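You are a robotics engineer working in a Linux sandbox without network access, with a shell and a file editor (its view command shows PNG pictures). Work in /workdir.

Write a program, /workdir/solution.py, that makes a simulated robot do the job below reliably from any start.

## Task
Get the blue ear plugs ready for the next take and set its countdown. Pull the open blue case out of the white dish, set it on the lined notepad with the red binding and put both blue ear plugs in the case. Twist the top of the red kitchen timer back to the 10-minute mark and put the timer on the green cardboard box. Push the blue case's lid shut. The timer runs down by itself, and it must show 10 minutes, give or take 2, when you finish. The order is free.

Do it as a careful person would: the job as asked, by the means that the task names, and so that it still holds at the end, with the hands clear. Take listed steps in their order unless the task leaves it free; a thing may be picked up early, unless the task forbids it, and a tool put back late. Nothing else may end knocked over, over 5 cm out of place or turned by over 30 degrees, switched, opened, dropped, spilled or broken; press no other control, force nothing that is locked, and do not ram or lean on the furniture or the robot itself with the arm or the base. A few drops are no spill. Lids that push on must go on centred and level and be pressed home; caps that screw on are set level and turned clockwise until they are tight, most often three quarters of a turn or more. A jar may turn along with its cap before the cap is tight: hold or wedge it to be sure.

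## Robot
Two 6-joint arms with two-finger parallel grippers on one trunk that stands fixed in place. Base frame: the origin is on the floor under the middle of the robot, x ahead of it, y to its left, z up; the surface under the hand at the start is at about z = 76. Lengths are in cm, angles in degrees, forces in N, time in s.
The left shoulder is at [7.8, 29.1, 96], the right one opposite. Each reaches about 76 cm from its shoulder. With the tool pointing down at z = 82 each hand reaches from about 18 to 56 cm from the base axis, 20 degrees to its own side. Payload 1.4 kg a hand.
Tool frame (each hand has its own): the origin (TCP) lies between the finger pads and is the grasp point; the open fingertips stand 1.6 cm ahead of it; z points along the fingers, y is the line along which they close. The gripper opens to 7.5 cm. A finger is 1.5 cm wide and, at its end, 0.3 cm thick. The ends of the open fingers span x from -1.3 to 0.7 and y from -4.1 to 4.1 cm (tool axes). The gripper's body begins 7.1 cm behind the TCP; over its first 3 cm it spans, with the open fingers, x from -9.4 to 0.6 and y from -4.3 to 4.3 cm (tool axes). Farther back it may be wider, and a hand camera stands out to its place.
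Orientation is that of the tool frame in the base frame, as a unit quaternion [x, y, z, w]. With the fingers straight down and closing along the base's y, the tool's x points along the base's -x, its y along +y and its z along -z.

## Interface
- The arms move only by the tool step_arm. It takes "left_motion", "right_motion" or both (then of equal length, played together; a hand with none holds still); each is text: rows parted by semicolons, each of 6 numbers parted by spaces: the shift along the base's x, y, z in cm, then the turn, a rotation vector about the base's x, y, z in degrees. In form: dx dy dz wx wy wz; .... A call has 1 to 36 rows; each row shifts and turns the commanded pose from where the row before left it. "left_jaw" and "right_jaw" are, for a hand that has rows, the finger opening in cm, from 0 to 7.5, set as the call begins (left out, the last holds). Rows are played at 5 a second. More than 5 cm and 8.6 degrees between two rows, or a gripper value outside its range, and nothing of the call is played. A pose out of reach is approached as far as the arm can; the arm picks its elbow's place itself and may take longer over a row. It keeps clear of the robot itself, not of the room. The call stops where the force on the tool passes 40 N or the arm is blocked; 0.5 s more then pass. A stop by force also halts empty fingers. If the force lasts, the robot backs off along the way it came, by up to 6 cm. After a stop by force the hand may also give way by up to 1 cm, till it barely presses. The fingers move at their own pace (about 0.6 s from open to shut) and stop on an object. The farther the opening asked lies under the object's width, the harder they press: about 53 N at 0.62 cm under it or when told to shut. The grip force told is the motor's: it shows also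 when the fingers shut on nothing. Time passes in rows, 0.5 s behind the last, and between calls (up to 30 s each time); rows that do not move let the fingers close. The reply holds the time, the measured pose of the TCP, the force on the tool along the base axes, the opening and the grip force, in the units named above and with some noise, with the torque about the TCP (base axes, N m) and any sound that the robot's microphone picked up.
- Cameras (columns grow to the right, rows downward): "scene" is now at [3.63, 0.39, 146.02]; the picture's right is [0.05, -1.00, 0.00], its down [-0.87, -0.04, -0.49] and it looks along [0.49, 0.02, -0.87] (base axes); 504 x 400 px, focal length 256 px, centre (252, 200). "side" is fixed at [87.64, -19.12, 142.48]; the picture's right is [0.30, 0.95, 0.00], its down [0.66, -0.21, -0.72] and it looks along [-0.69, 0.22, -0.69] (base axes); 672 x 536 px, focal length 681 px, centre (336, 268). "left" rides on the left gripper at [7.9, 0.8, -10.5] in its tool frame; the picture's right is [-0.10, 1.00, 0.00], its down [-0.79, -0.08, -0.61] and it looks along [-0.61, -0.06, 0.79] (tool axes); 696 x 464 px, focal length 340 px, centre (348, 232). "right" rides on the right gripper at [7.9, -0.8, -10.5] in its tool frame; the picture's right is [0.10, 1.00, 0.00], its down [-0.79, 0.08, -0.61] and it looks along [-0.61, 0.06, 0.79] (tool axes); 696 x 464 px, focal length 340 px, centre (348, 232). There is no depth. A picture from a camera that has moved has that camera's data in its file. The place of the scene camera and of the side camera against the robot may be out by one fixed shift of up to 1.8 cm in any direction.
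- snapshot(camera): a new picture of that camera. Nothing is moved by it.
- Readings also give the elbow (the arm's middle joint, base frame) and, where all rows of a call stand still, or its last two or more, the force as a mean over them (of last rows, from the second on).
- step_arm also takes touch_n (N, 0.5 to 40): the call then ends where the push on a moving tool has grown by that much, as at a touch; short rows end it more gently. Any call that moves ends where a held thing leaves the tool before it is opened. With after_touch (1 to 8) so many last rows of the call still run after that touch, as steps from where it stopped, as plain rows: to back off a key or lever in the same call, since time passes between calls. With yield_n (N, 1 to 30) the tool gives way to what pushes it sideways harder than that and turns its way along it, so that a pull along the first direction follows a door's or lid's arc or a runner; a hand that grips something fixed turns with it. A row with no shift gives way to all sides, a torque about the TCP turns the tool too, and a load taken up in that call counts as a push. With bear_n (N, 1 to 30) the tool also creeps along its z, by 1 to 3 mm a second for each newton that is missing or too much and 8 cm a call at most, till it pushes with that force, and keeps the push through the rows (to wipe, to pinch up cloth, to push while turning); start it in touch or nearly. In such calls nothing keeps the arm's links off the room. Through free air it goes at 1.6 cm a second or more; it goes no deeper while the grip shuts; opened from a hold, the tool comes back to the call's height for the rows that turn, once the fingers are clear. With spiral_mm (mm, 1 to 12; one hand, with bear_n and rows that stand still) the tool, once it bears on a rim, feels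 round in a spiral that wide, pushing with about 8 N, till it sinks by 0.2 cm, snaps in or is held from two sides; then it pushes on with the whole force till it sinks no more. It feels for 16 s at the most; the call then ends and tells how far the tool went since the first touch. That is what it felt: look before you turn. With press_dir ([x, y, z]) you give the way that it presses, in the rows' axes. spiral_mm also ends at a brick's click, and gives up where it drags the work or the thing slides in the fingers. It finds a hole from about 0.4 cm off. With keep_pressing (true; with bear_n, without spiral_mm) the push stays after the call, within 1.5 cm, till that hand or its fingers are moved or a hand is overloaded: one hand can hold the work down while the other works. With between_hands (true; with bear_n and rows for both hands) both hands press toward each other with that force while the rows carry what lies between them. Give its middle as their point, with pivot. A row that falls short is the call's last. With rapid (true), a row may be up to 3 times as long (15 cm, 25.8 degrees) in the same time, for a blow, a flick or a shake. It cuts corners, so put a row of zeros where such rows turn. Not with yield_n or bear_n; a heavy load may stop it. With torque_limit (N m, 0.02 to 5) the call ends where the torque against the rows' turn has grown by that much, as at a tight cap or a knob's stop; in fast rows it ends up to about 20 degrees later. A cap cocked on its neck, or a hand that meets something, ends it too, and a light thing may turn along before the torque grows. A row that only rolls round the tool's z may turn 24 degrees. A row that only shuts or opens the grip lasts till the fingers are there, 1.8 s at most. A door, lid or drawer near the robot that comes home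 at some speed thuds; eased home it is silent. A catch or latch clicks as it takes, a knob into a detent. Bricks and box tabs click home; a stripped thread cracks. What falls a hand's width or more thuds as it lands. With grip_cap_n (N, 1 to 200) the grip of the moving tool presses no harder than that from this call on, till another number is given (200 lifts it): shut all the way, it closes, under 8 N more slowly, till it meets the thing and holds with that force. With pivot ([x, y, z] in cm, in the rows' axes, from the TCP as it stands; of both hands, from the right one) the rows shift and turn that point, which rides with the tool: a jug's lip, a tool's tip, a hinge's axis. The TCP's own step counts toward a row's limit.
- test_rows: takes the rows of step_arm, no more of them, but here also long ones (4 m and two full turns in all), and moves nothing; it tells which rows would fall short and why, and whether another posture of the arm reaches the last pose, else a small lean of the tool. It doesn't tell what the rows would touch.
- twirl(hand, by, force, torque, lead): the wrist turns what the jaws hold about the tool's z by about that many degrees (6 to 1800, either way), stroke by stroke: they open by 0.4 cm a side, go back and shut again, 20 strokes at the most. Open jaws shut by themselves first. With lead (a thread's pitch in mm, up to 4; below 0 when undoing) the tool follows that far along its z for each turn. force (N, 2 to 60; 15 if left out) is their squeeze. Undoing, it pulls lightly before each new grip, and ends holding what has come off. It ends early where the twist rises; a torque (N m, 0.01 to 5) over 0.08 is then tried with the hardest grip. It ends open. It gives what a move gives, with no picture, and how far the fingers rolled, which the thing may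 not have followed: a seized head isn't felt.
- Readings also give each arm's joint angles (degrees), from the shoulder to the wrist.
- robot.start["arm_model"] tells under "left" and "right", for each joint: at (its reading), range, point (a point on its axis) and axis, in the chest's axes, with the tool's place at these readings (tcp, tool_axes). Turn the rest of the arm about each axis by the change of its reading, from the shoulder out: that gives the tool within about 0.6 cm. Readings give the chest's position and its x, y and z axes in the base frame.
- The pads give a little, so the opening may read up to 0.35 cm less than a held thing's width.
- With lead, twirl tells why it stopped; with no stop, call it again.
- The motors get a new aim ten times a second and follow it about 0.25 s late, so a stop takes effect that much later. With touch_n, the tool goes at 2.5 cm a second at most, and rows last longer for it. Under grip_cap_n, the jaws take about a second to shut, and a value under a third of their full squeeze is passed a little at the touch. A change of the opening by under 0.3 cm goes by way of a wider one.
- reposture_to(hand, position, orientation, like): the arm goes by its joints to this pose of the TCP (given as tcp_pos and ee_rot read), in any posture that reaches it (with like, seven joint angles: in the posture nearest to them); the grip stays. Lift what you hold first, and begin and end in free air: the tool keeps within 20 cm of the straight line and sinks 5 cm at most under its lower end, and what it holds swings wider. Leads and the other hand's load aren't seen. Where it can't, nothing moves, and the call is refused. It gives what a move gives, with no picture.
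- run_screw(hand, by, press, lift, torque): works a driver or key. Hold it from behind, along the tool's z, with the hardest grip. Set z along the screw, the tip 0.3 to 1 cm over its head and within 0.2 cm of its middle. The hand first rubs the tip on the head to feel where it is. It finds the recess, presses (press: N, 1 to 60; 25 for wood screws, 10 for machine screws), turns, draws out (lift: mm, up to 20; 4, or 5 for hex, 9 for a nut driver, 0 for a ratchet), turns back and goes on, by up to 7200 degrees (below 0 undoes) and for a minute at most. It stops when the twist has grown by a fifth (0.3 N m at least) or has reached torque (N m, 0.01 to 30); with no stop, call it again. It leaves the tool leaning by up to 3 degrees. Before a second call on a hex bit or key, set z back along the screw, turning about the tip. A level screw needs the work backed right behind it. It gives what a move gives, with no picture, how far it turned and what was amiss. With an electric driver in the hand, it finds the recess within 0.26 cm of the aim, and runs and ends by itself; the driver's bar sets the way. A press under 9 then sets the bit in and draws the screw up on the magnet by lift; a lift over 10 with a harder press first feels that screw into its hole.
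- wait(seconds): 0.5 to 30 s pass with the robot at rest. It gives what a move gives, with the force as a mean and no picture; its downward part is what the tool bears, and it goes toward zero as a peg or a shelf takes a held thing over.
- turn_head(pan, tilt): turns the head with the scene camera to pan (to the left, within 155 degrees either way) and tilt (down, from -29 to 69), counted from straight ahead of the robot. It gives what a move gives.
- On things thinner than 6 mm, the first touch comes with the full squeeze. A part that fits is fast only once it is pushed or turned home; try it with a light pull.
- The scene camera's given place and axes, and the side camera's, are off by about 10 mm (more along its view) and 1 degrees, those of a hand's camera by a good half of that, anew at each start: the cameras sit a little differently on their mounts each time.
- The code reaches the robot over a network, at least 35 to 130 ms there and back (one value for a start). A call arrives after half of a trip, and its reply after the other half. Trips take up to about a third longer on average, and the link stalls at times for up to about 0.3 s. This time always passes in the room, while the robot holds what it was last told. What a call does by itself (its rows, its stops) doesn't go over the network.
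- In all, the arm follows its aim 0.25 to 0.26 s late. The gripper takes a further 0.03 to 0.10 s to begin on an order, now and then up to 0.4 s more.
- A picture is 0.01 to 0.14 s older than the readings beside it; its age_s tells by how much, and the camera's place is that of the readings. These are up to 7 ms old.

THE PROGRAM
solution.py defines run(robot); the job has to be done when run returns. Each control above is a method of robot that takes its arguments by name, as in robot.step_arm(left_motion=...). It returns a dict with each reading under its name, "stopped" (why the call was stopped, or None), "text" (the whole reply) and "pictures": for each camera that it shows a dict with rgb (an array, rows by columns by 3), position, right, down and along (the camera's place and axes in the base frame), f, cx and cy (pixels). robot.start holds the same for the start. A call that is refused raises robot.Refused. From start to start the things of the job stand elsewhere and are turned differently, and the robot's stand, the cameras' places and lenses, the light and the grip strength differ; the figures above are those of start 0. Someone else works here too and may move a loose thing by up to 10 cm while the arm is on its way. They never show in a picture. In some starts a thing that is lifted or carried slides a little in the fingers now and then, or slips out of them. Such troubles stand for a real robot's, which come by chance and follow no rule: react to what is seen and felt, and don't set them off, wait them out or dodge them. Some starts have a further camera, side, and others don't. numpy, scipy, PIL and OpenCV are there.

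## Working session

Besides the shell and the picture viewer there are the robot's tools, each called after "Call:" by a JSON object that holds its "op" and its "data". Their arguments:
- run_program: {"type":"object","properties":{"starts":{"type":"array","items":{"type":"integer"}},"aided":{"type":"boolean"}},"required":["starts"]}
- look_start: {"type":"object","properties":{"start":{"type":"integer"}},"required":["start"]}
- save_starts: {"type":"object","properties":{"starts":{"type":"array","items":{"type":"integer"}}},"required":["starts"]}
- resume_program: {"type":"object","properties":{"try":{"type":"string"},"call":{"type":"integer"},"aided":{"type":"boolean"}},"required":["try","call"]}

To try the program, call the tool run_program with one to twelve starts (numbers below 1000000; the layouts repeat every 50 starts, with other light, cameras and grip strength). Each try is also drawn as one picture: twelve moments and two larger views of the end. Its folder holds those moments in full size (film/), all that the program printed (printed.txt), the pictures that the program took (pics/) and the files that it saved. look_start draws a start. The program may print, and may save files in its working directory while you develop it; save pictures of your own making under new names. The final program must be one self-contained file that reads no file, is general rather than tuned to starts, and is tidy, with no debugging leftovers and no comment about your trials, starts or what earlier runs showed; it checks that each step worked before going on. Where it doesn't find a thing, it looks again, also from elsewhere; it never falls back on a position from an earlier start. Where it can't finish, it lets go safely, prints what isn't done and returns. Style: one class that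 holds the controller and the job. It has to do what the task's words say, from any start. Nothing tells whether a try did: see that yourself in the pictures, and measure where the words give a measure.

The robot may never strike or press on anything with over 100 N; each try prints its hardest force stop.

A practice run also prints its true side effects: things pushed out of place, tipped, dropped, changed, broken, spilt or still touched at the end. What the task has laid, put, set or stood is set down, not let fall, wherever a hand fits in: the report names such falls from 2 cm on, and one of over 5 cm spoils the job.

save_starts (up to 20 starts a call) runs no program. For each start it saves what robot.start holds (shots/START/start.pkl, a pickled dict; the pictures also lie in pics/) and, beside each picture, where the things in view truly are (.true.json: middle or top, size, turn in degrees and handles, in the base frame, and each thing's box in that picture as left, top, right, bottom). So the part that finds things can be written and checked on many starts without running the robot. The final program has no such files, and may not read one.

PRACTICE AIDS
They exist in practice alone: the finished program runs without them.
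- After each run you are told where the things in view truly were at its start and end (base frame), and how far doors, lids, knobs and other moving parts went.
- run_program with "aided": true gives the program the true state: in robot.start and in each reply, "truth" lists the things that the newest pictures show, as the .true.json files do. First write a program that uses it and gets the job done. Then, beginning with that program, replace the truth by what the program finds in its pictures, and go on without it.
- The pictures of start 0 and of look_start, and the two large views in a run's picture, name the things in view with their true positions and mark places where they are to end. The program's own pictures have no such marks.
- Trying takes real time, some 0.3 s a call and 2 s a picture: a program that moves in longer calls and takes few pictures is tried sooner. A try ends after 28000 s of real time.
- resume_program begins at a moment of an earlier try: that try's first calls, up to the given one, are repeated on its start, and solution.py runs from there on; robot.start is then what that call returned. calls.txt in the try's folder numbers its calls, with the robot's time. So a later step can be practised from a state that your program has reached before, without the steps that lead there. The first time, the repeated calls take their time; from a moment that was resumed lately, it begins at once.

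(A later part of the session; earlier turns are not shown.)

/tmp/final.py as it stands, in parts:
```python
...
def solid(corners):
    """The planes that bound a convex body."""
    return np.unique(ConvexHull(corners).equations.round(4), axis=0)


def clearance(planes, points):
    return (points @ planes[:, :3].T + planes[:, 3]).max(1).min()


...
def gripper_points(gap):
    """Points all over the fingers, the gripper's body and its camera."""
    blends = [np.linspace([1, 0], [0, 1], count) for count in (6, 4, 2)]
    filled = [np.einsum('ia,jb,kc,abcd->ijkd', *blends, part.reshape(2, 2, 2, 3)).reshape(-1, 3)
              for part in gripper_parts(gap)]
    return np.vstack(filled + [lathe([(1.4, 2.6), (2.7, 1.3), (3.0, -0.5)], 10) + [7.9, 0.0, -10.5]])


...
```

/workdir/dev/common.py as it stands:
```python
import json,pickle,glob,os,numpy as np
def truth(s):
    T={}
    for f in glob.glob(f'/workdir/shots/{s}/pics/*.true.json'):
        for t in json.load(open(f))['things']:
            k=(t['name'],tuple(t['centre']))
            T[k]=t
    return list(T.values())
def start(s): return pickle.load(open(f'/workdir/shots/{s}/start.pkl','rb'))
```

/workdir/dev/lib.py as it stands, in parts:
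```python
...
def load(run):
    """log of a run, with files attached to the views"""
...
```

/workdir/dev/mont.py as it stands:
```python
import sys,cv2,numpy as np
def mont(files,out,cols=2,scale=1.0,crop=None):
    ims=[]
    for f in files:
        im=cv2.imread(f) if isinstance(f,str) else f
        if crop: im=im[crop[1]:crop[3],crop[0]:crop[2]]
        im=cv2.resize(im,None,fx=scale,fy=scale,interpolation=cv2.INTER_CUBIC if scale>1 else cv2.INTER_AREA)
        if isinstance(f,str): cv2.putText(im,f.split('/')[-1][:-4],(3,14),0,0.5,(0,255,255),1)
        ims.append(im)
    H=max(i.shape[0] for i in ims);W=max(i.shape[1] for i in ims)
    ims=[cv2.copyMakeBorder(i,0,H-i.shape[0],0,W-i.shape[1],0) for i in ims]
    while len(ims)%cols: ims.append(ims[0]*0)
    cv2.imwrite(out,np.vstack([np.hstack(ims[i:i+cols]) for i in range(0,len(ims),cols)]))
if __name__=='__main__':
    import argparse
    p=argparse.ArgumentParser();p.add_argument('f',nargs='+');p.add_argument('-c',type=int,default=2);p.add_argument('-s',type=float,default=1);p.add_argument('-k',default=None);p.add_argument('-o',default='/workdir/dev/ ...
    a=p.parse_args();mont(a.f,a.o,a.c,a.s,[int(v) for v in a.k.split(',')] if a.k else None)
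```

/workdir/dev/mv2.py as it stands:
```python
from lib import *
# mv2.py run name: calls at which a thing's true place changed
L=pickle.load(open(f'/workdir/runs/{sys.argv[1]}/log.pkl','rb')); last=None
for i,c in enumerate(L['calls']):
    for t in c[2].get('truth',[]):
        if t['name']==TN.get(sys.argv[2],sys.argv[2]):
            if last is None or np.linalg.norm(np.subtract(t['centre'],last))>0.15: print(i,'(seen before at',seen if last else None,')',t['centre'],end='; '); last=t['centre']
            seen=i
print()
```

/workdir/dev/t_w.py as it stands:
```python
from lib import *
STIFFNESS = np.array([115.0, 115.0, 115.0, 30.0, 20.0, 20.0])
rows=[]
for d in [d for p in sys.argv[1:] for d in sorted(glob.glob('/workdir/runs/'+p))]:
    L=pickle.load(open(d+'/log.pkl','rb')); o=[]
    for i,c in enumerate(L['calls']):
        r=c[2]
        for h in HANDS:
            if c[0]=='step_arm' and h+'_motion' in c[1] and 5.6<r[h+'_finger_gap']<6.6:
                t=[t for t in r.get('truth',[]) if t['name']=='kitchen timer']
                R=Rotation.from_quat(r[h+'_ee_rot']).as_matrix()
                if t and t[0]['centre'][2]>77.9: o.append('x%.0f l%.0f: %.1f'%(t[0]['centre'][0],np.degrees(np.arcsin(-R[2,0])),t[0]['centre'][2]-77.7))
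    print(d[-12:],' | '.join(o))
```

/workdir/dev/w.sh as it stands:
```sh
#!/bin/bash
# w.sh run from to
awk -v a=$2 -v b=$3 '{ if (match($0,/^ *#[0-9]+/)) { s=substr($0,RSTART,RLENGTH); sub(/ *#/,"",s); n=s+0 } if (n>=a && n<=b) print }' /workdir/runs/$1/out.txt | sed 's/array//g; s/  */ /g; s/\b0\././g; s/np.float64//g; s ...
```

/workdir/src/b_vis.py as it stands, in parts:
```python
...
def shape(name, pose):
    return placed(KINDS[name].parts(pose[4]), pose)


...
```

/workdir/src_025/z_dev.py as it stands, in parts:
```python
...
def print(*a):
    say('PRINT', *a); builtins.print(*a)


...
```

Call:
{"op": "run_program", "data": {"starts": [324,303,307,262,76,67,139,17], "aided": true}}

```text
start 324: the program ran to its end; ended at 216 s after 178 calls; force stops 0; side effects: none; picture: runs/030_start324/film.png
truly, at the start (base frame, cm): ear plug case middle [55.0, 14.0, 77.6], turned -90.0 degrees; test log pad middle [40.1, 15.8, 76.3], turned 157.0 degrees; two-flange ear plug middle [25.1, 22.1, 76.6], turned 154.0 degrees; two-flange ear plug middle [43.8, 4.0, 76.6], turned 43.0 degrees; dial middle [41.0, -10.0, 80.8], turned to 104.2 degrees (shut 0.0, open 355.0); kitchen timer middle [41.0, -10.0, 77.7], turned -90.0 degrees; large ear plug box middle [60.3, -6.3, 77.3], turned -26.0 degrees; ear plug case lid middle [51.7, 14.0, 80.1], turned to 120.0 degrees (shut 0.0, open 170.0); drying dish middle [55.0, 14.0, 77.2], turned -90.0 degrees; table tripod middle [55.1, -37.7, 94.2], turned -90.0 degrees
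truly, at the end (base frame, cm): ear plug case middle [39.2, 15.9, 77.5], turned -110.0 degrees; test log pad middle [40.1, 15.8, 76.3], turned 157.0 degrees; two-flange ear plug middle [39.3, 15.4, 77.4], turned 159.0 degrees; two-flange ear plug middle [39.1, 16.4, 77.4], turned -14.0 degrees; dial middle [60.3, -6.5, 83.4], turned to 53.4 degrees (shut 0.0, open 355.0); kitchen timer middle [60.3, -6.5, 80.3], turned -97.0 degrees; large ear plug box middle [60.3, -6.3, 77.3], turned -26.0 degrees; ear plug case lid middle [39.3, 15.9, 78.7], turned to -0.0 degrees (shut 0.0, open 170.0); mobile phone middle [50.3, -45.4, 108.4], turned -112.0 degrees; table tripod middle [55.1, -37.7, 94.2], turned -90.0 degrees; pocket camera middle [55.0, -40.1, 109.4], turned -112.0 degrees; camera head middle [55.3, -39.5, 114.6], turned to -0.0 degrees (shut -45.0, open 45.0); camera swivel arm middle [55.6, -38.5, 114.3], turned to -0.0 degrees (shut -90.0, open 90.0); demonstration ear block middle [51.5, 68.4, 78.1], turned -90.0 degrees
truly, parts that move: dial turns from 0 (shut) to 355 (open) degrees: 104.2 at the start, 53.4 to 104.2 on the way, 53.4 at the end; ear plug case lid turns from 0 (shut) to 170 (open) degrees: 120 at the start, -0 to 120.3 on the way, -0 at the end; camera swivel arm turns from -90 (shut) to 90 (open) degrees: -0 at the start, -0 to -0 on the way, -0 at the end; camera head turns from -45 (shut) to 45 (open) degrees: -0 at the start, -0 to -0 on the way, -0 at the end; right mouse button slides from 0 (shut) to 1 (open) mm: -0 at the start, -0 to -0 on the way, -0 at the end; ear plug case lid turns from 0 (shut) to 170 (open) degrees: 120 at the start, 120 to 120 on the way, 120 at the end; ear plug case lid turns from 0 (shut) to 170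 (open) degrees: 26 at the start, 26 to 26 on the way, 26 at the end; ear plug case lid turns from 0 (shut) to 170 (open) degrees: 120 at the start, 120 to 120 on the way, 120 at the end
Setback: the timer is no longer where it was
Done; the timer shows 8.9 minutes.

start 303: the program ran to its end; ended at 246 s after 184 calls; force stops 0; side effects: none; picture: runs/030_start303/film.png
truly, at the start (base frame, cm): ear plug case middle [55.0, 14.0, 77.6], turned -90.0 degrees; test log pad middle [40.1, 2.4, 76.3], turned -87.0 degrees; two-flange ear plug middle [35.6, 22.0, 76.5], turned -85.0 degrees; two-flange ear plug middle [28.7, -7.5, 76.6], turned -10.0 degrees; dial middle [41.0, -10.0, 80.8], turned to 104.3 degrees (shut 0.0, open 355.0); kitchen timer middle [41.0, -10.0, 77.7], turned -90.0 degrees; large ear plug box middle [66.4, -6.9, 77.3], turned -84.0 degrees; ear plug case lid middle [51.7, 14.0, 80.1], turned to 120.0 degrees (shut 0.0, open 170.0); drying dish middle [55.0, 14.0, 77.2], turned -90.0 degrees; table tripod middle [55.1, -37.7, 94.2], turned -90.0 degrees; pocket camera middle [55.0, -40.1, 109.4], turned -112.0 degrees
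truly, at the end (base frame, cm): ear plug case middle [41.0, 2.8, 77.5], turned -123.0 degrees; test log pad middle [40.1, 2.4, 76.3], turned -87.0 degrees; two-flange ear plug middle [41.7, 3.4, 77.5], turned -42.0 degrees; two-flange ear plug middle [40.6, 2.7, 77.4], turned -24.0 degrees; dial middle [66.6, -6.9, 83.4], turned to 57.1 degrees (shut 0.0, open 355.0); kitchen timer middle [66.6, -6.9, 80.3], turned -83.0 degrees; large ear plug box middle [66.4, -6.9, 77.3], turned -84.0 degrees; ear plug case lid middle [41.0, 2.7, 78.7], turned to -0.0 degrees (shut 0.0, open 170.0); mobile phone middle [50.3, -45.4, 108.4], turned -112.0 degrees; table tripod middle [55.1, -37.7, 94.2], turned -90.0 degrees; pocket camera middle [55.0, -40.1, 109.4], turned -112.0 degrees; camera power button middle [56.2, -41.3, 107.6], slid to -0.0 (shut 0.0, open 0.1); camera record button middle [56.7, -40.0, 107.6], slid to -0.0 (shut 0.0, open 0.1); small camera plug middle [57.7, -41.2, 105.9], turned -112.0 degrees; camera head middle [55.3, -39.5, 114.6], turned to -0.0 degrees (shut -45.0, open 45.0); camera swivel arm middle [55.6, -38.5, 114.3], turned to -0.0 degrees (shut -90.0, open 90.0)
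truly, parts that move: dial turns from 0 (shut) to 355 (open) degrees: 104.3 at the start, 57.1 to 104.3 on the way, 57.1 at the end; ear plug case lid turns from 0 (shut) to 170 (open) degrees: 120 at the start, -0 to 120.2 on the way, -0 at the end; camera record button slides from 0 (shut) to 1 (open) mm: -0 at the start, -0 to -0 on the way, -0 at the end; camera swivel arm turns from -90 (shut) to 90 (open) degrees: -0 at the start, -0 to -0 on the way, -0 at the end; camera power button slides from 0 (shut) to 1 (open) mm: -0 at the start, -0 to -0 on the way, -0 at the end; camera head turns from -45 (shut) to 45 (open) degrees: -0 at the start, -0 to -0 on the way, -0 at the end; right mouse button slides from 0 (shut) to 1 (open) mm: -0 at the start, -0 to -0 on the way, -0 at the end; mouse wheel turns from 0 (shut) to 360 (open) degrees: -0 at the start, -0 to -0 on the way, -0 at the end
Setback: the timer is no longer where it was
Done; the timer shows 9.5 minutes.

start 307: the program ran to its end; ended at 228 s after 170 calls; force stops 0; side effects: none; picture: runs/030_start307/film.png
truly, at the start (base frame, cm): ear plug case middle [53.7, 17.0, 77.6], turned -45.0 degrees; test log pad middle [35.2, 12.6, 76.3], turned 114.0 degrees; two-flange ear plug middle [42.7, -3.3, 76.6], turned 158.0 degrees; two-flange ear plug middle [35.5, -13.1, 76.6], turned 2.0 degrees; dial middle [60.8, -9.9, 80.8], turned to 104.2 degrees (shut 0.0, open 355.0); kitchen timer middle [60.8, -9.9, 77.7], turned -45.0 degrees; large ear plug box middle [64.9, 1.7, 77.3], turned -147.0 degrees; ear plug case lid middle [51.4, 14.7, 80.1], turned to 120.0 degrees (shut 0.0, open 170.0); drying dish middle [53.7, 17.0, 77.2], turned -45.0 degrees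; demonstration ear block middle [12.8, 53.0, 78.1], turned -45.0 degrees
truly, at the end (base frame, cm): ear plug case middle [35.2, 12.6, 77.5], turned -125.0 degrees; test log pad middle [35.2, 12.6, 76.3], turned 114.0 degrees; two-flange ear plug middle [34.7, 12.4, 77.4], turned 147.0 degrees; two-flange ear plug middle [35.4, 13.0, 77.4], turned -33.0 degrees; dial middle [65.1, 1.5, 83.4], turned to 57.9 degrees (shut 0.0, open 355.0); kitchen timer middle [65.1, 1.5, 80.3], turned -25.0 degrees; large ear plug box middle [65.0, 1.8, 77.3], turned -147.0 degrees; ear plug case lid middle [35.2, 12.5, 78.7], turned to -0.0 degrees (shut 0.0, open 170.0); demonstration ear block middle [12.8, 53.0, 78.1], turned -45.0 degrees
truly, parts that move: dial turns from 0 (shut) to 355 (open) degrees: 104.2 at the start, 57.9 to 104.2 on the way, 57.9 at the end; ear plug case lid turns from 0 (shut) to 170 (open) degrees: 120 at the start, -0 to 120.3 on the way, -0 at the end; ear plug case lid turns from 0 (shut) to 170 (open) degrees: 120 at the start, 120 to 120 on the way, 120 at the end; ear plug case lid turns from 0 (shut) to 170 (open) degrees: 26 at the start, 26 to 26 on the way, 26 at the end; right mouse button slides from 0 (shut) to 1 (open) mm: -0 at the start, -0 to -0 on the way, -0 at the end; left mouse button slides from 0 (shut) to 1 (open) mm: -0 at the start, -0 to -0 on the way, -0 at the end; mouse wheel turns from 0 (shut) to 360 (open) degrees: -0 at the start, -0 to -0 on the way, -0 at the end; ear plug case lid turns from 0 (shut) to 170 (open) degrees: 120 at the start, 120 to 120 on the way, 120 at the end
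Done; the timer shows 9.6 minutes.

start 262: the program ran to its end; ended at 190 s after 159 calls; force stops 0; side effects: none; picture: runs/030_start262/film.png
truly, at the start (base frame, cm): ear plug case middle [60.0, 9.0, 77.6], turned -90.0 degrees; test log pad middle [41.9, 21.7, 76.3], turned -173.0 degrees; two-flange ear plug middle [42.9, 1.4, 76.6], turned -90.0 degrees; two-flange ear plug middle [26.0, 0.1, 76.6], turned -38.0 degrees; dial middle [46.0, -15.0, 80.8], turned to 104.2 degrees (shut 0.0, open 355.0); kitchen timer middle [46.0, -15.0, 77.7], turned -90.0 degrees; large ear plug box middle [57.3, -13.2, 77.3], turned 0.0 degrees; ear plug case lid middle [56.7, 9.0, 80.1], turned to 120.0 degrees (shut 0.0, open 170.0); drying dish middle [60.0, 9.0, 77.2], turned -90.0 degrees; table tripod middle [60.1, -42.8, 94.2], turned -90.0 degrees
truly, at the end (base frame, cm): ear plug case middle [42.3, 21.1, 77.5], turned -107.0 degrees; test log pad middle [41.9, 21.7, 76.3], turned -173.0 degrees; two-flange ear plug middle [42.3, 21.4, 77.4], turned -15.0 degrees; two-flange ear plug middle [42.2, 20.3, 77.4], turned -12.0 degrees; dial middle [57.3, -13.4, 83.4], turned to 59.5 degrees (shut 0.0, open 355.0); kitchen timer middle [57.3, -13.4, 80.3], turned -80.0 degrees; large ear plug box middle [57.3, -13.2, 77.3], turned 0.0 degrees; ear plug case lid middle [42.3, 21.1, 78.7], turned to -0.0 degrees (shut 0.0, open 170.0); mobile phone middle [55.3, -50.5, 108.4], turned -112.0 degrees; table tripod middle [60.1, -42.8, 94.2], turned -90.0 degrees; pocket camera middle [60.0, -45.1, 109.4], turned -112.0 degrees; camera head middle [60.3, -44.6, 114.6], turned to -0.0 degrees (shut -45.0, open 45.0); camera swivel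 arm middle [60.6, -43.5, 114.3], turned to -0.0 degrees (shut -90.0, open 90.0); demonstration ear block middle [56.5, 63.4, 78.1], turned -90.0 degrees
truly, parts that move: dial turns from 0 (shut) to 355 (open) degrees: 104.2 at the start, 59.5 to 104.2 on the way, 59.5 at the end; ear plug case lid turns from 0 (shut) to 170 (open) degrees: 120 at the start, -0 to 120.3 on the way, -0 at the end; camera head turns from -45 (shut) to 45 (open) degrees: -0 at the start, -0 to -0 on the way, -0 at the end; camera swivel arm turns from -90 (shut) to 90 (open) degrees: -0 at the start, -0 to -0 on the way, -0 at the end; ear plug case lid turns from 0 (shut) to 170 (open) degrees: 120 at the start, 120 to 120 on the way, 120 at the end; ear plug case lid turns from 0 (shut) to 170 (open) degrees: 26 at the start, 26 to 26 on the way, 26 at the end; right mouse button slides from 0 (shut) to 1 (open) mm: -0 at the start, -0 to -0 on the way, -0 at the end; ear plug case lid turns from 0 (shut) to 170 (open) degrees: 120 at the start, 120 to 120 on the way, 120 at the end
Done; the timer shows 10.0 minutes.

start 76: the program ran to its end; ended at 207 s after 175 calls; force stops 0; side effects: none; picture: runs/030_start76/film.png
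truly, at the start (base frame, cm): ear plug case middle [50.0, 14.0, 77.6], turned -90.0 degrees; test log pad middle [24.3, 16.8, 76.3], turned -99.0 degrees; two-flange ear plug middle [22.4, 6.5, 76.6], turned 81.0 degrees; two-flange ear plug middle [25.5, -2.0, 76.6], turned -28.0 degrees; dial middle [36.0, -10.0, 80.8], turned to 104.2 degrees (shut 0.0, open 355.0); kitchen timer middle [36.0, -10.0, 77.7], turned -90.0 degrees; large ear plug box middle [57.1, -6.2, 77.3], turned -74.0 degrees; ear plug case lid middle [46.7, 14.0, 80.1], turned to 120.0 degrees (shut 0.0, open 170.0); drying dish middle [50.0, 14.0, 77.2], turned -90.0 degrees; table tripod middle [50.1, -37.8, 94.2], turned -90.0 degrees; pocket camera middle [50.0, -40.1, 109.4], turned -112.0 degrees
truly, at the end (base frame, cm): ear plug case middle [26.9, 15.9, 77.5], turned -136.0 degrees; test log pad middle [24.3, 16.8, 76.3], turned -99.0 degrees; two-flange ear plug middle [27.6, 16.0, 77.4], turned -67.0 degrees; two-flange ear plug middle [26.5, 15.2, 77.4], turned -33.0 degrees; dial middle [57.1, -6.3, 83.4], turned to 59.3 degrees (shut 0.0, open 355.0); kitchen timer middle [57.1, -6.3, 80.3], turned -90.0 degrees; large ear plug box middle [57.1, -6.2, 77.3], turned -74.0 degrees; ear plug case lid middle [26.9, 15.9, 78.7], turned to -0.0 degrees (shut 0.0, open 170.0); mobile phone middle [45.3, -45.5, 108.4], turned -112.0 degrees; table tripod middle [50.1, -37.8, 94.2], turned -90.0 degrees; pocket camera middle [50.0, -40.1, 109.4], turned -112.0 degrees; camera head middle [50.3, -39.6, 114.6], turned to -0.0 degrees (shut -45.0, open 45.0); camera swivel arm middle [50.6, -38.5, 114.3], turned to -0.0 degrees (shut -90.0, open 90.0); demonstration ear block middle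 [46.5, 68.4, 78.1], turned -90.0 degrees; camera cable middle [61.4, -33.1, 89.2]; laptop lid middle [70.4, -44.8, 96.6], turned to 113.5 degrees (shut 0.0, open 135.0)
truly, parts that move: dial turns from 0 (shut) to 355 (open) degrees: 104.2 at the start, 59.3 to 104.2 on the way, 59.3 at the end; ear plug case lid turns from 0 (shut) to 170 (open) degrees: 120 at the start, -0 to 120.1 on the way, -0 at the end; camera swivel arm turns from -90 (shut) to 90 (open) degrees: -0 at the start, -0 to -0 on the way, -0 at the end; camera head turns from -45 (shut) to 45 (open) degrees: -0 at the start, -0 to -0 on the way, -0 at the end; right mouse button slides from 0 (shut) to 1 (open) mm: -0 at the start, -0 to -0 on the way, -0 at the end; laptop lid turns from 0 (shut) to 135 (open) degrees: 113.5 at the start, 113.5 to 113.5 on the way, 113.5 at the end; ear plug case lid turns from 0 (shut) to 170 (open) degrees: 120 at the start, 120 to 120 on the way, 120 at the end; ear plug case lid turns from 0 (shut) to 170 (open) degrees: 26 at the start, 26 to 26 on the way, 26 at the end
Done; the timer shows 10.0 minutes.

start 67: the program ran to its end; ended at 212 s after 173 calls; force stops 0; side effects: none; picture: runs/030_start67/film.png
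truly, at the start (base frame, cm): ear plug case middle [55.0, 4.0, 77.6], turned -90.0 degrees; test log pad middle [32.3, -2.4, 76.3], turned 178.0 degrees; two-flange ear plug middle [26.5, 15.8, 76.6], turned 125.0 degrees; two-flange ear plug middle [20.9, 2.6, 76.6], turned 167.0 degrees; dial middle [41.0, -20.0, 80.8], turned to 104.2 degrees (shut 0.0, open 355.0); kitchen timer middle [41.0, -20.0, 77.7], turned -90.0 degrees; large ear plug box middle [51.9, -15.7, 77.3], turned 92.0 degrees; ear plug case lid middle [51.7, 4.0, 80.1], turned to 120.0 degrees (shut 0.0, open 170.0); drying dish middle [55.0, 4.0, 77.2], turned -90.0 degrees; table tripod middle [55.1, -47.7, 94.2], turned -90.0 degrees; pocket camera middle [55.0, -50.1, 109.4], turned -112.0 degrees
truly, at the end (base frame, cm): ear plug case middle [32.3, -2.4, 77.5], turned -125.0 degrees; test log pad middle [32.3, -2.4, 76.3], turned 178.0 degrees; two-flange ear plug middle [32.4, -2.2, 77.4], turned 144.0 degrees; two-flange ear plug middle [31.7, -3.0, 77.6], turned 138.0 degrees; dial middle [51.6, -16.0, 83.4], turned to 57.6 degrees (shut 0.0, open 355.0); kitchen timer middle [51.6, -16.0, 80.3], turned -81.0 degrees; large ear plug box middle [51.9, -15.7, 77.3], turned 92.0 degrees; ear plug case lid middle [32.4, -2.4, 78.7], turned to -0.0 degrees (shut 0.0, open 170.0); mobile phone middle [50.3, -55.4, 108.4], turned -112.0 degrees; table tripod middle [55.1, -47.7, 94.2], turned -90.0 degrees; pocket camera middle [55.0, -50.1, 109.4], turned -112.0 degrees; camera power button middle [56.2, -51.3, 107.6], slid to -0.0 (shut 0.0, open 0.1); camera record button middle [56.7, -50.0, 107.6], slid to -0.0 (shut 0.0, open 0.1); camera head middle [55.3, -49.5, 114.6], turned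 to -0.0 degrees (shut -45.0, open 45.0); small camera plug middle [57.7, -51.2, 105.9], turned -112.0 degrees; camera swivel arm middle [55.6, -48.5, 114.3], turned to -0.0 degrees (shut -90.0, open 90.0)
truly, parts that move: dial turns from 0 (shut) to 355 (open) degrees: 104.2 at the start, 57.6 to 104.2 on the way, 57.6 at the end; ear plug case lid turns from 0 (shut) to 170 (open) degrees: 120 at the start, -0 to 120.1 on the way, -0 at the end; camera record button slides from 0 (shut) to 1 (open) mm: -0 at the start, -0 to -0 on the way, -0 at the end; camera swivel arm turns from -90 (shut) to 90 (open) degrees: -0 at the start, -0 to -0 on the way, -0 at the end; camera head turns from -45 (shut) to 45 (open) degrees: -0 at the start, -0 to -0 on the way, -0 at the end; camera power button slides from 0 (shut) to 1 (open) mm: -0 at the start, -0 to -0 on the way, -0 at the end; right mouse button slides from 0 (shut) to 1 (open) mm: -0 at the start, -0 to -0 on the way, -0 at the end; left mouse button slides from 0 (shut) to 1 (open) mm: -0 at the start, -0 to -0 on the way, -0 at the end
Setback: the timer is no longer where it was
Done; the timer shows 9.6 minutes.

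start 139: the program ran to its end; ended at 191 s after 162 calls; force stops 0; side effects: none; picture: runs/030_start139/film.png
truly, at the start (base frame, cm): ear plug case middle [55.0, 9.0, 77.6], turned -90.0 degrees; test log pad middle [38.3, 3.7, 76.3], turned -171.0 degrees; two-flange ear plug middle [25.6, 4.1, 76.6], turned -131.0 degrees; two-flange ear plug middle [20.1, 5.9, 76.6], turned -17.0 degrees; dial middle [41.0, -15.0, 80.8], turned to 104.2 degrees (shut 0.0, open 355.0); kitchen timer middle [41.0, -15.0, 77.7], turned -90.0 degrees; large ear plug box middle [57.1, -11.5, 77.3], turned 141.0 degrees; ear plug case lid middle [51.7, 9.0, 80.1], turned to 120.0 degrees (shut 0.0, open 170.0); drying dish middle [55.0, 9.0, 77.2], turned -90.0 degrees; table tripod middle [55.1, -42.8, 94.2], turned -90.0 degrees; pocket camera middle [55.0, -45.1, 109.4], turned -112.0 degrees; camera swivel arm middle [55.6, -43.5, 114.3], turned to -0.0 degrees (shut -90.0, open 90.0); camera head middle [55.3, -44.6, 114.6], turned to -0.0 degrees (shut -45.0, open 45.0); camera cable middle [66.4, -38.1, 89.2]; mobile phone middle [50.3, -50.5, 108.4], turned -112.0 degrees; right mouse button middle [69.8, -25.4, 78.5], slid to -0.0 (shut 0.0, open 0.1)
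truly, at the end (base frame, cm): ear plug case middle [38.9, 4.2, 77.5], turned -130.0 degrees; test log pad middle [38.3, 3.7, 76.3], turned -171.0 degrees; two-flange ear plug middle [39.1, 4.1, 77.4], turned 131.0 degrees; two-flange ear plug middle [38.1, 3.7, 77.6], turned -60.0 degrees; dial middle [56.7, -11.8, 83.4], turned to 59.4 degrees (shut 0.0, open 355.0); kitchen timer middle [56.7, -11.8, 80.3], turned -80.0 degrees; large ear plug box middle [57.1, -11.5, 77.3], turned 141.0 degrees; ear plug case lid middle [39.0, 4.2, 78.7], turned to -0.0 degrees (shut 0.0, open 170.0); mobile phone middle [50.3, -50.5, 108.4], turned -112.0 degrees; table tripod middle [55.1, -42.8, 94.2], turned -90.0 degrees; pocket camera middle [55.0, -45.1, 109.4], turned -112.0 degrees; camera head middle [55.3, -44.6, 114.6], turned to -0.0 degrees (shut -45.0, open 45.0); camera swivel arm middle [55.6, -43.5, 114.3], turned to -0.0 degrees (shut -90.0, open 90.0); demonstration ear block middle [51.5, 63.4, 78.1], turned -90.0 degrees; camera cable middle [66.4, -38.1, 89.2]
truly, parts that move: dial turns from 0 (shut) to 355 (open) degrees: 104.2 at the start, 59.4 to 104.2 on the way, 59.4 at the end; ear plug case lid turns from 0 (shut) to 170 (open) degrees: 120 at the start, -0 to 120.3 on the way, -0 at the end; camera swivel arm turns from -90 (shut) to 90 (open) degrees: -0 at the start, -0 to -0 on the way, -0 at the end; camera head turns from -45 (shut) to 45 (open) degrees: -0 at the start, -0 to -0 on the way, -0 at the end; right mouse button slides from 0 (shut) to 1 (open) mm: -0 at the start, -0 to -0 on the way, -0 at the end; ear plug case lid turns from 0 (shut) to 170 (open) degrees: 120 at the start, 120 to 120 on the way, 120 at the end; ear plug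 case lid turns from 0 (shut) to 170 (open) degrees: 26 at the start, 26 to 26 on the way, 26 at the end; ear plug case lid turns from 0 (shut) to 170 (open) degrees: 120 at the start, 120 to 120 on the way, 120 at the end
Done; the timer shows 10.0 minutes.

start 17: the program ran to its end; ended at 336 s after 218 calls; force stops 0; side effects: blue case tipped; blue case was dropped, not set down; ear plug case was let fall 30 cm into its place; picture: runs/030_start17/film.png
truly, at the start (base frame, cm): ear plug case middle [55.0, 4.0, 77.6], turned -90.0 degrees; test log pad middle [32.3, -2.4, 76.3], turned 178.0 degrees; two-flange ear plug middle [26.5, 15.8, 76.6], turned 124.0 degrees; two-flange ear plug middle [20.9, 2.6, 76.6], turned 167.0 degrees; dial middle [41.0, -20.0, 80.8], turned to 104.2 degrees (shut 0.0, open 355.0); kitchen timer middle [41.0, -20.0, 77.7], turned -90.0 degrees; large ear plug box middle [51.9, -15.7, 77.3], turned 92.0 degrees; ear plug case lid middle [51.7, 4.0, 80.1], turned to 120.0 degrees (shut 0.0, open 170.0); drying dish middle [55.0, 4.0, 77.2], turned -90.0 degrees; table tripod middle [55.1, -47.8, 94.2], turned -90.0 degrees
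truly, at the end (base frame, cm): ear plug case middle [38.6, -29.2, 78.0], turned -155.0 degrees; test log pad middle [32.3, -2.4, 76.3], turned 178.0 degrees; two-flange ear plug middle [37.9, -29.1, 77.3], turned 51.0 degrees; two-flange ear plug middle [20.8, 2.4, 76.5], turned 164.0 degrees; dial middle [51.8, -15.9, 83.4], turned to 58.9 degrees (shut 0.0, open 355.0); kitchen timer middle [51.8, -15.9, 80.3], turned -80.0 degrees; large ear plug box middle [51.9, -15.7, 77.3], turned 92.0 degrees; ear plug case lid middle [37.1, -25.5, 76.6], turned to 124.4 degrees (shut 0.0, open 170.0); mobile phone middle [50.3, -55.5, 108.4], turned -112.0 degrees; table tripod middle [55.1, -47.8, 94.2], turned -90.0 degrees; pocket camera middle [55.0, -50.1, 109.4], turned -112.0 degrees; camera head middle [55.3, -49.6, 114.6], turned to -0.0 degrees (shut -45.0, open 45.0); camera swivel arm middle [55.6, -48.5, 114.3], turned to -0.0 degrees (shut -90.0, open 90.0); demonstration ear block middle [51.5, 58.4, 78.1], turned -90.0 degrees; camera cable middle [66.4, -43.1, 89.2]
truly, parts that move: dial turns from 0 (shut) to 355 (open) degrees: 104.2 at the start, 58.9 to 104.2 on the way, 58.9 at the end; ear plug case lid turns from 0 (shut) to 170 (open) degrees: 120 at the start, 120 to 124.4 on the way, 124.4 at the end; right mouse button slides from 0 (shut) to 1 (open) mm: -0 at the start, -0 to -0 on the way, -0 at the end; mouse wheel turns from 0 (shut) to 360 (open) degrees: -0 at the start, -0 to -0 on the way, -0 at the end; camera head turns from -45 (shut) to 45 (open) degrees: -0 at the start, -0 to -0 on the way, -0 at the end; camera swivel arm turns from -90 (shut) to 90 (open) degrees: -0 at the start, -0 to -0 on the way, -0 at the end; ear plug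 case lid turns from 0 (shut) to 170 (open) degrees: 120 at the start, 120 to 120 on the way, 120 at the end; ear plug case lid turns from 0 (shut) to 170 (open) degrees: 26 at the start, 26 to 26 on the way, 26 at the end
Setback: the fingers missed the plug
Setback: the case is not to be seen where it was
Setback: the case is not to be seen where it was
Setback: the case is not to be seen where it was
Setback: the case is not to be seen where it was
Setback: the case is not to be seen where it was
Setback: the case is not to be seen where it was
Setback: the case is not to be seen where it was
Setback: the case is not to be seen where it was
Setback: the case is not to be seen where it was
Setback: the case is not to be seen where it was
Setback: the case is not to be seen where it was
Setback: the case is not to be seen where it was
Setback: the case is not to be seen where it was
Setback: the case is not to be seen where it was
Setback: the case is not to be seen where it was
Not done: the case is not on the notepad; the plugs are not both in the case, which is left open
```

```bash
cd /workdir && python3 dev/mv2.py 030_start17 'ear plug case'; dev/w.sh 030_start17 60 86 200 | cut -c1-220; python3 dev/t_w.py '030*' 2>/dev/null || (cd dev; python3 t_w.py '030*')
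```

```text
0 (seen before at None ) [55.0, 4.0, 77.6]; 17 (seen before at 17 ) [90.6, -3.7, 76.8]; 18 (seen before at 17 ) [55.0, 4.0, 77.6]; 18 (seen before at 18 ) [90.6, -3.7, 76.8]; 19 (seen before at 18 ) [55.0, 4.0, 77.6]; 19 (seen before at 19 ) [90.6, -3.7, 76.8]; 20 (seen before at 19 ) [55.0, 4.0, 77.6]; 20 (seen before at 20 ) [90.6, -3.7, 76.8]; 21 (seen before at 20 ) [55.0, 4.0, 77.6]; 21 (seen before at 21 ) [90.6, -3.7, 76.8]; 22 (seen before at 21 ) [55.0, 4.0, 77.6]; 22 (seen before at 22 ) [90.6, -3.7, 76.8]; 23 (seen before at 22 ) [54.9, 4.1, 79.9]; 23 (seen before at 23 ) [90.6, -3.7, 76.8]; 24 (seen before at 23 ) [32.3, -1.7, 79.4]; 27 (seen before at 26 ) [32.1, -1.5, 78.1]; 28 (seen before at 27 ) [32.2, -1.6, 77.5]; 53 (seen before at 52 ) [32.2, -1.4, 77.5]; 70 (seen before at 69 ) [32.2, -1.7, 77.5]; 71 (seen before at 70 ) [36.2, -42.3, 106.8]; 80 (seen before at 79 ) [38.6, -29.2, 78.0]; 
#60 t=75.9 r [26.77 -19.34 100.01] y11 l16 F [3.8 .2 2.3] gap 7.5 .1 
#61 t=79.0 r [21.75 2.48 82.44] y-15 l-16 F [-2.7 -4.5 .7] gap 2.6 .0 
 #62 look right plugs [([20.9 2.6])] .2s
 plug [20.92 2.63 76.1 166.3 -5.12]
#63 t=80.6 r [21.22 2.86 80.22] y-14 l-16 F [.7 1.6 1.8] gap 2.6 .0 
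 settle [.04 .01 .04]
 #64 look right plugs [([21.  2.6])] .3s
 plug [20.98 2.63 76.08 165.7 -4.05]
#65 t=82.2 r [21.03 2.76 78.13] y-14 l-16 F [1.0 -.3 2.0] gap 2.62 .8 
 settle [.1 -.04 -.03]
 TRUE plugs [32.4 -1.4 77.4] 138.0 20 | plugs [20.9 2.6 76.6] 167.0 7 
#67 t=83.2 r [21.04 2.72 78.18] y-14 l-16 F [.1 -.6 .3] gap 2.62 .6 
#68 t=84.7 r [21.04 2.72 78.18] y-14 l-16 F [-1.1 .0 -.6] gap 2.58 10.3 
#69 t=85.5 r [21.04 2.72 78.18] y-14 l-16 F [.2 -.1 -.2] gap 2.58 9.2 
#70 t=86.9 r [20.93 2.45 78.27] y-14 l-16 F [.0 -1.7 .6] gap 2.6 1.3 
PRINT Setback: the fingers missed the plug
#71 t=93.7 r [26.09 -47.75 102.44] y29 l7 F [.2 1.5 .7] gap 2.6 .7 
 #72 look scene box(-2) tim(-1) dis(0) not(-1) plugs [] .2s
STEP pack_plug
 #73 look scene box(-2) tim(-1) dis(-0) not(-1) plugs [] .2s
#74 t=96.3 l [27.01 19.45 99.77] y-10 l17 F [2.6 -.1 1.1] gap 7.5 .0 
#75 t=97.8 l [24. 16.08 92.04] y-30 l-0 F [-1.1 2.4 .9] gap 7.5 .0 
 #76 look scene box(-2) tim(-1) dis(-0) not(-1) plugs [] .2s
 #77 look left plugs [([21.  2.3])] .1s
#78 t=99.8 l [26.87 19.46 99.79] y-10 l18 F [-1.8 -1.4 -3.5] gap 7.5 .0 
#79 t=101.9 l [26.24 48.15 102.24] y-28 l7 F [-.6 -2.5 -3.3] gap 7.5 .1 
#80 t=104.1 r [26.75 -19.39 100.1] y11 l16 F [4.8 1.5 2.9] gap 2.58 .1 {'heard': 'thud'}
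#81 t=105.6 r [24.07 -15.98 92.09] y30 l-0 F [-1.2 -2.3 1.7] gap 7.44 .1 
 #82 look scene dis(-0) not(-1) plugs [] .1s
 #83 look right tim(0) dis(1) not(-14) plugs [([21.  2.3])] .4s
#84 t=107.8 r [26.62 -19.48 100.04] y11 l17 F [-.6 .1 -2.3] gap 7.44 .0 
#85 t=109.9 r [26.05 -47.91 102.47] y29 l8 F [-3.4 2.7 -4.9] gap 7.44 .2 
#86 t=111.9 l [26.96 19.58 99.91] y-10 l17 F [1.7 1.1 1.8] gap 7.5 .0 
030_start139 x41 l21: 4.5 | x57 l21: 4.3 | x57 l20: 3.1 | x57 l20: 2.7 | x57 l20: 2.7
/030_start17 x41 l9: 4.6 | x52 l9: 4.5 | x52 l9: 3.3 | x52 l9: 2.6 | x52 l9: 2.6
030_start262 x46 l21: 4.2 | x57 l21: 4.4 | x57 l20: 2.9 | x57 l21: 2.6 | x57 l21: 2.6
030_start303 x48 l42: 4.2 | x66 l42: 4.4 | x66 l41: 2.7 | x67 l43: 2.6 | x67 l43: 2.6
030_start307 x60 l49: 3.9 | x65 l50: 4.5 | x65 l49: 2.7 | x65 l50: 2.6 | x65 l50: 2.7
030_start324 x39 l30: 4.3 | x60 l30: 4.0 | x60 l31: 2.6 | x60 l31: 2.6 | x60 l31: 2.6
/030_start67 x35 l8: 4.3 | x52 l9: 4.6 | x52 l8: 2.9 | x52 l8: 2.6 | x52 l8: 2.6
/030_start76 x36 l23: 4.2 | x57 l23: 4.8 | x56 l22: 2.7 | x57 l23: 2.6 | x57 l23: 2.6
```

```bash
cd /workdir/dev && ./w.sh 030_start17 56 60 200 2>/dev/null || (cd ..; dev/w.sh 030_start17 56 60 200); python3 - <<'EOF'
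from lib import *
L=load('030_start17')
for i in range(63,72):
    r=L['calls'][i][2]
    print(i,[(t['name'][-4:],t['centre'],t.get('yaw'),t.get('tilt'),t.get('now')) for t in r.get('truth',[]) if t['name'] in('ear plug case','ear plug case lid') and t['centre'][0]<60])
v=L['by'][66]; p,R=v.tool; c=v.est['case']; print(c)
for part in shape('case',c): q=(part-p)@R; print(q.min(0),q.max(0), clearance(solid(part),gripper_points(2.6)@R.T+p),clearance(solid(part),gripper_points(0.7)@R.T+p))
ims=[cv2.resize(cv2.imread(L['by'][n].file),None,fx=.6,fy=.6) for n in (62,66)]
cv2.imwrite('/tmp/a.png',np.hstack(ims))
EOF
grep -h "choose take a plug" ../runs/0{2[0-59],30}*/out.txt | awk '{print $NF}' | sort -n | tail -20 | tr '\n' ' '
```

```text
#56 t=64.6 l [20.97 2.24 90.59] y-62 l0 F [4.3 -5.5 .9] gap 7.5 .1 
 #57 look left dis(1) not(-5) plugs [([21.1 2.4])] .3s
 plug [21.06 2.39 75.98 164.74 -5.3]
 choose take a plug to the case ('right' 180 -16 -7) 80
 berth (0 -16 0)
#58 t=71.8 l [26.91 19.55 99.82] y-10 l18 F [2.8 -.5 1.9] gap 7.5 .0 
#59 t=73.9 l [26.2 48.16 102.1] y-28 l7 F [-.6 -2.7 -1.9] gap 7.5 .2 
#60 t=75.9 r [26.77 -19.34 100.01] y11 l16 F [3.8 .2 2.3] gap 7.5 .1 
63 [('case', [32.2, -1.4, 77.5], -131.0, 0, None), (' lid', [29.7, 0.8, 80.0], None, None, 120.2)]
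64 [('case', [32.2, -1.4, 77.5], -131.0, 0, None), (' lid', [29.7, 0.8, 80.0], None, None, 120.2)]
65 [('case', [32.2, -1.5, 77.5], -129.0, 0, None), (' lid', [29.6, 0.6, 79.9], None, None, 122.0)]
66 [('case', [32.2, -1.5, 77.5], -129.0, 0, None), (' lid', [29.6, 0.6, 79.9], None, None, 122.0)]
67 [('case', [32.2, -1.5, 77.5], -129.0, 0, None), (' lid', [29.6, 0.6, 79.9], None, None, 122.0)]
68 [('case', [32.2, -1.5, 77.5], -129.0, 0, None), (' lid', [29.6, 0.6, 79.9], None, None, 122.1)]
69 [('case', [32.2, -1.5, 77.5], -129.0, 0, None), (' lid', [29.6, 0.6, 79.9], None, None, 122.1)]
70 [('case', [32.2, -1.7, 77.5], -126.0, 0, None), (' lid', [29.5, 0.3, 79.9], None, None, 122.2)]
71 [('case', [36.2, -42.3, 106.8], -78.0, 25, None), (' lid', [32.2, -43.2, 107.5], None, None, 122.5)]
[ 32.37  -1.64  76.68 138.9  119.92]
[-13.85  -3.36  -3.85] [-9.79  0.6  -1.19] 1.6025253090213596 1.4870280063926486
[-10.35  -1.24  -3.26] [-9.28  0.14 -2.52] 1.3502904683175956 1.2119247307714716
[-9.93 -2.02 -5.9 ] [-6.7   1.56 -2.72] 0.08196212518490853 -0.23808154657386638
[-7.37 -0.51 -6.27] [-6.52  0.48 -5.54] 0.785803523690852 0.3416884707097978
21 21 22 23 24 24 26 26 30 31 32 45 46 53 56 57 57 65 80 83 
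```

View /tmp/a.png

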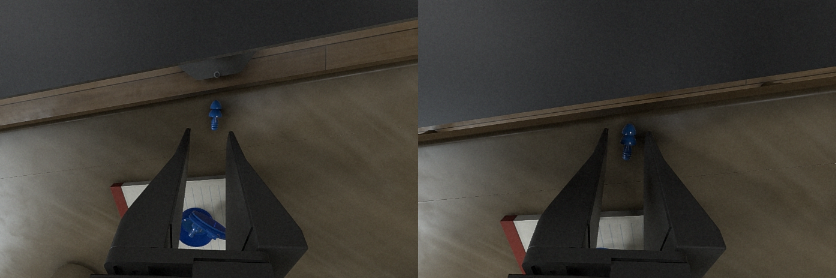

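```bash
cd /workdir/dev && ls; grep -H "choose take a plug" ../runs/0{2[0-59],30}*/out.txt | awk '$NF>28' | sed 's/..\/runs\///; s/\/out.txt: *choose take a plug to the case//'; grep -H "choose" ../runs/0{2[0-59],30}*/out.txt | grep -v 'take a plug\|close look\|look at the timer' | awk '$NF>50' | sed 's/..\/runs\///; s/\/out.txt: *choose//; s/np.float64//g' | cut -c1-110
```

```text
base.py
cal1.py
cal2.py
cal3.py
cal_004_start1.pkl
cal_004_start25.pkl
col.py
common.py
dl.py
e1.py
ed.py
ex1.py
ex2.py
ex3.py
ex4.py
ex5.py
ex6.py
ex7.py
ex8.py
final.py
fing.py
kin.py
knock.py
lay.py
lib.py
m.png
m2.png
miss.py
mk.sh
mont.py
moved.py
mv2.py
o.sh
o.txt
probe_self.py
q1.py
q2.py
q3.py
q4.py
q5.py
scenes0.png
scenes1.png
scenes2.png
see.py
shp.py
sl.py
slide.py
sp.py
sum.py
t.py
t1.py
t_bay.py
t_dial.py
t_fall.py
t_false.py
t_find.py
t_fp.py
t_held.py
t_in.py
t_in2.py
t_in3.py
t_iou.py
t_page.py
t_speck.py
t_survey.py
t_w.py
tr.py
trip.py
v0.py
v1.py
w.sh
x_drop.py
x_prof.py
020_start15 ('left', 180, 0, -14) 31
021_start22 ('right', 180, -16, 0) 30
021_start29 ('right', 180, -8, -14) 53
022_start67 ('left', 180, -8, -7) 32
022_start75 ('left', -160, 24, 0) 57
024_start25 ('left', -160, 24, 0) 56
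024_start25 ('right', -20, -8, 7) 65
024_start75 ('left', -160, 24, 0) 57
024_start75 ('right', -20, -8, 0) 45
025_start208 ('left', -160, -8, 0) 46
030_start17 ('right', 180, -16, -7) 80
030_start67 ('left', 180, -8, 0) 83
020_start15 twist the timer ('right', 15, 30) 62
020_start7 twist the timer ('right', 15, 30) 62
022_start76 swing the lid ('left', 0, 10, (33.96012332519822)) 54
024_start126 swing the lid ('left', 0, 10, (35.10354858962227)) 56
024_start29 swing the lid ('left', 0, 35, (35.21440289990732)) 56
024_start76 swing the lid ('left', 0, 10, (35.25439367918108)) 56
025_start207 twist the timer ('right', 15, 30) 62
025_start207 take the timer to the box ('right', 30, 50) 55
025_start210 swing the lid ('left', 0, 10, (35.34146885681166)) 56
025_start211 swing the lid ('left', 0, 35, (35.356473948965395)) 56
029_start303 grasp the case ('left', 0, 10) 83
029_start303 set the case down None None
029_start303 grasp the case ('left', 0, 10) 83
029_start307 twist the timer ('right', 15, 30) 62
029_start307 take the timer to the box ('right', 30, 50) 55
029_start310 swing the lid ('left', 0, 5, (35.14824989629633)) 57
029_start326 swing the lid ('left', 0, 10, (35.068529518429216)) 56
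030_start307 twist the timer ('right', 15, 30) 62
030_start307 take the timer to the box ('right', 30, 50) 55
030_start76 swing the lid ('left', 0, 10, (35.13937389180862)) 56
```

```bash
cd /workdir/dev && cat common.py | head -30; cat lay.py | head -30; ls ../shots | tr '\n' ' '
```

```text
import json,pickle,glob,os,numpy as np
def truth(s):
    T={}
    for f in glob.glob(f'/workdir/shots/{s}/pics/*.true.json'):
        for t in json.load(open(f))['things']:
            k=(t['name'],tuple(t['centre']))
            T[k]=t
    return list(T.values())
def start(s): return pickle.load(open(f'/workdir/shots/{s}/start.pkl','rb'))
from lib import *
import os
for s in range(40):
    T={};P={}
    for f in glob.glob(f'/workdir/shots/{s}/pics/*.true.json'):
        d=json.load(open(f)); d=d if isinstance(d,list) else d.get('things',d)
        for t in d:
            if t['centre'][0]>74: continue
            if t['name']==TN['plug']: P[tuple(t['centre'])]=t
            else: T[t['name']]=t
    def rr(t,rel=False):
        c=np.array(t['centre']);o='(%2.0f,%3.0f)'%tuple(c[:2])
        for h,y in (('L',30),('R',-30)):
            o+=' %s%2.0f'%(h,apart(c,[6,y]))
            if rel: o+='/%3.0f'%wrap(t['yaw']-yaw_of(c-[6,y,0]),180)
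        return o
    print('%2d'%s,'case',rr(T[TN['case']])[:12],'pad',rr(T[TN['notepad']]),'|',' | '.join(rr(t,1) for t in P.values()),'| box',rr(T[TN['box']]))
0 1 10 11 12 13 14 15 16 17 18 19 2 20 21 22 23 24 25 26 27 28 29 3 30 31 32 33 34 35 36 37 38 39 4 5 6 7 8 9 
```

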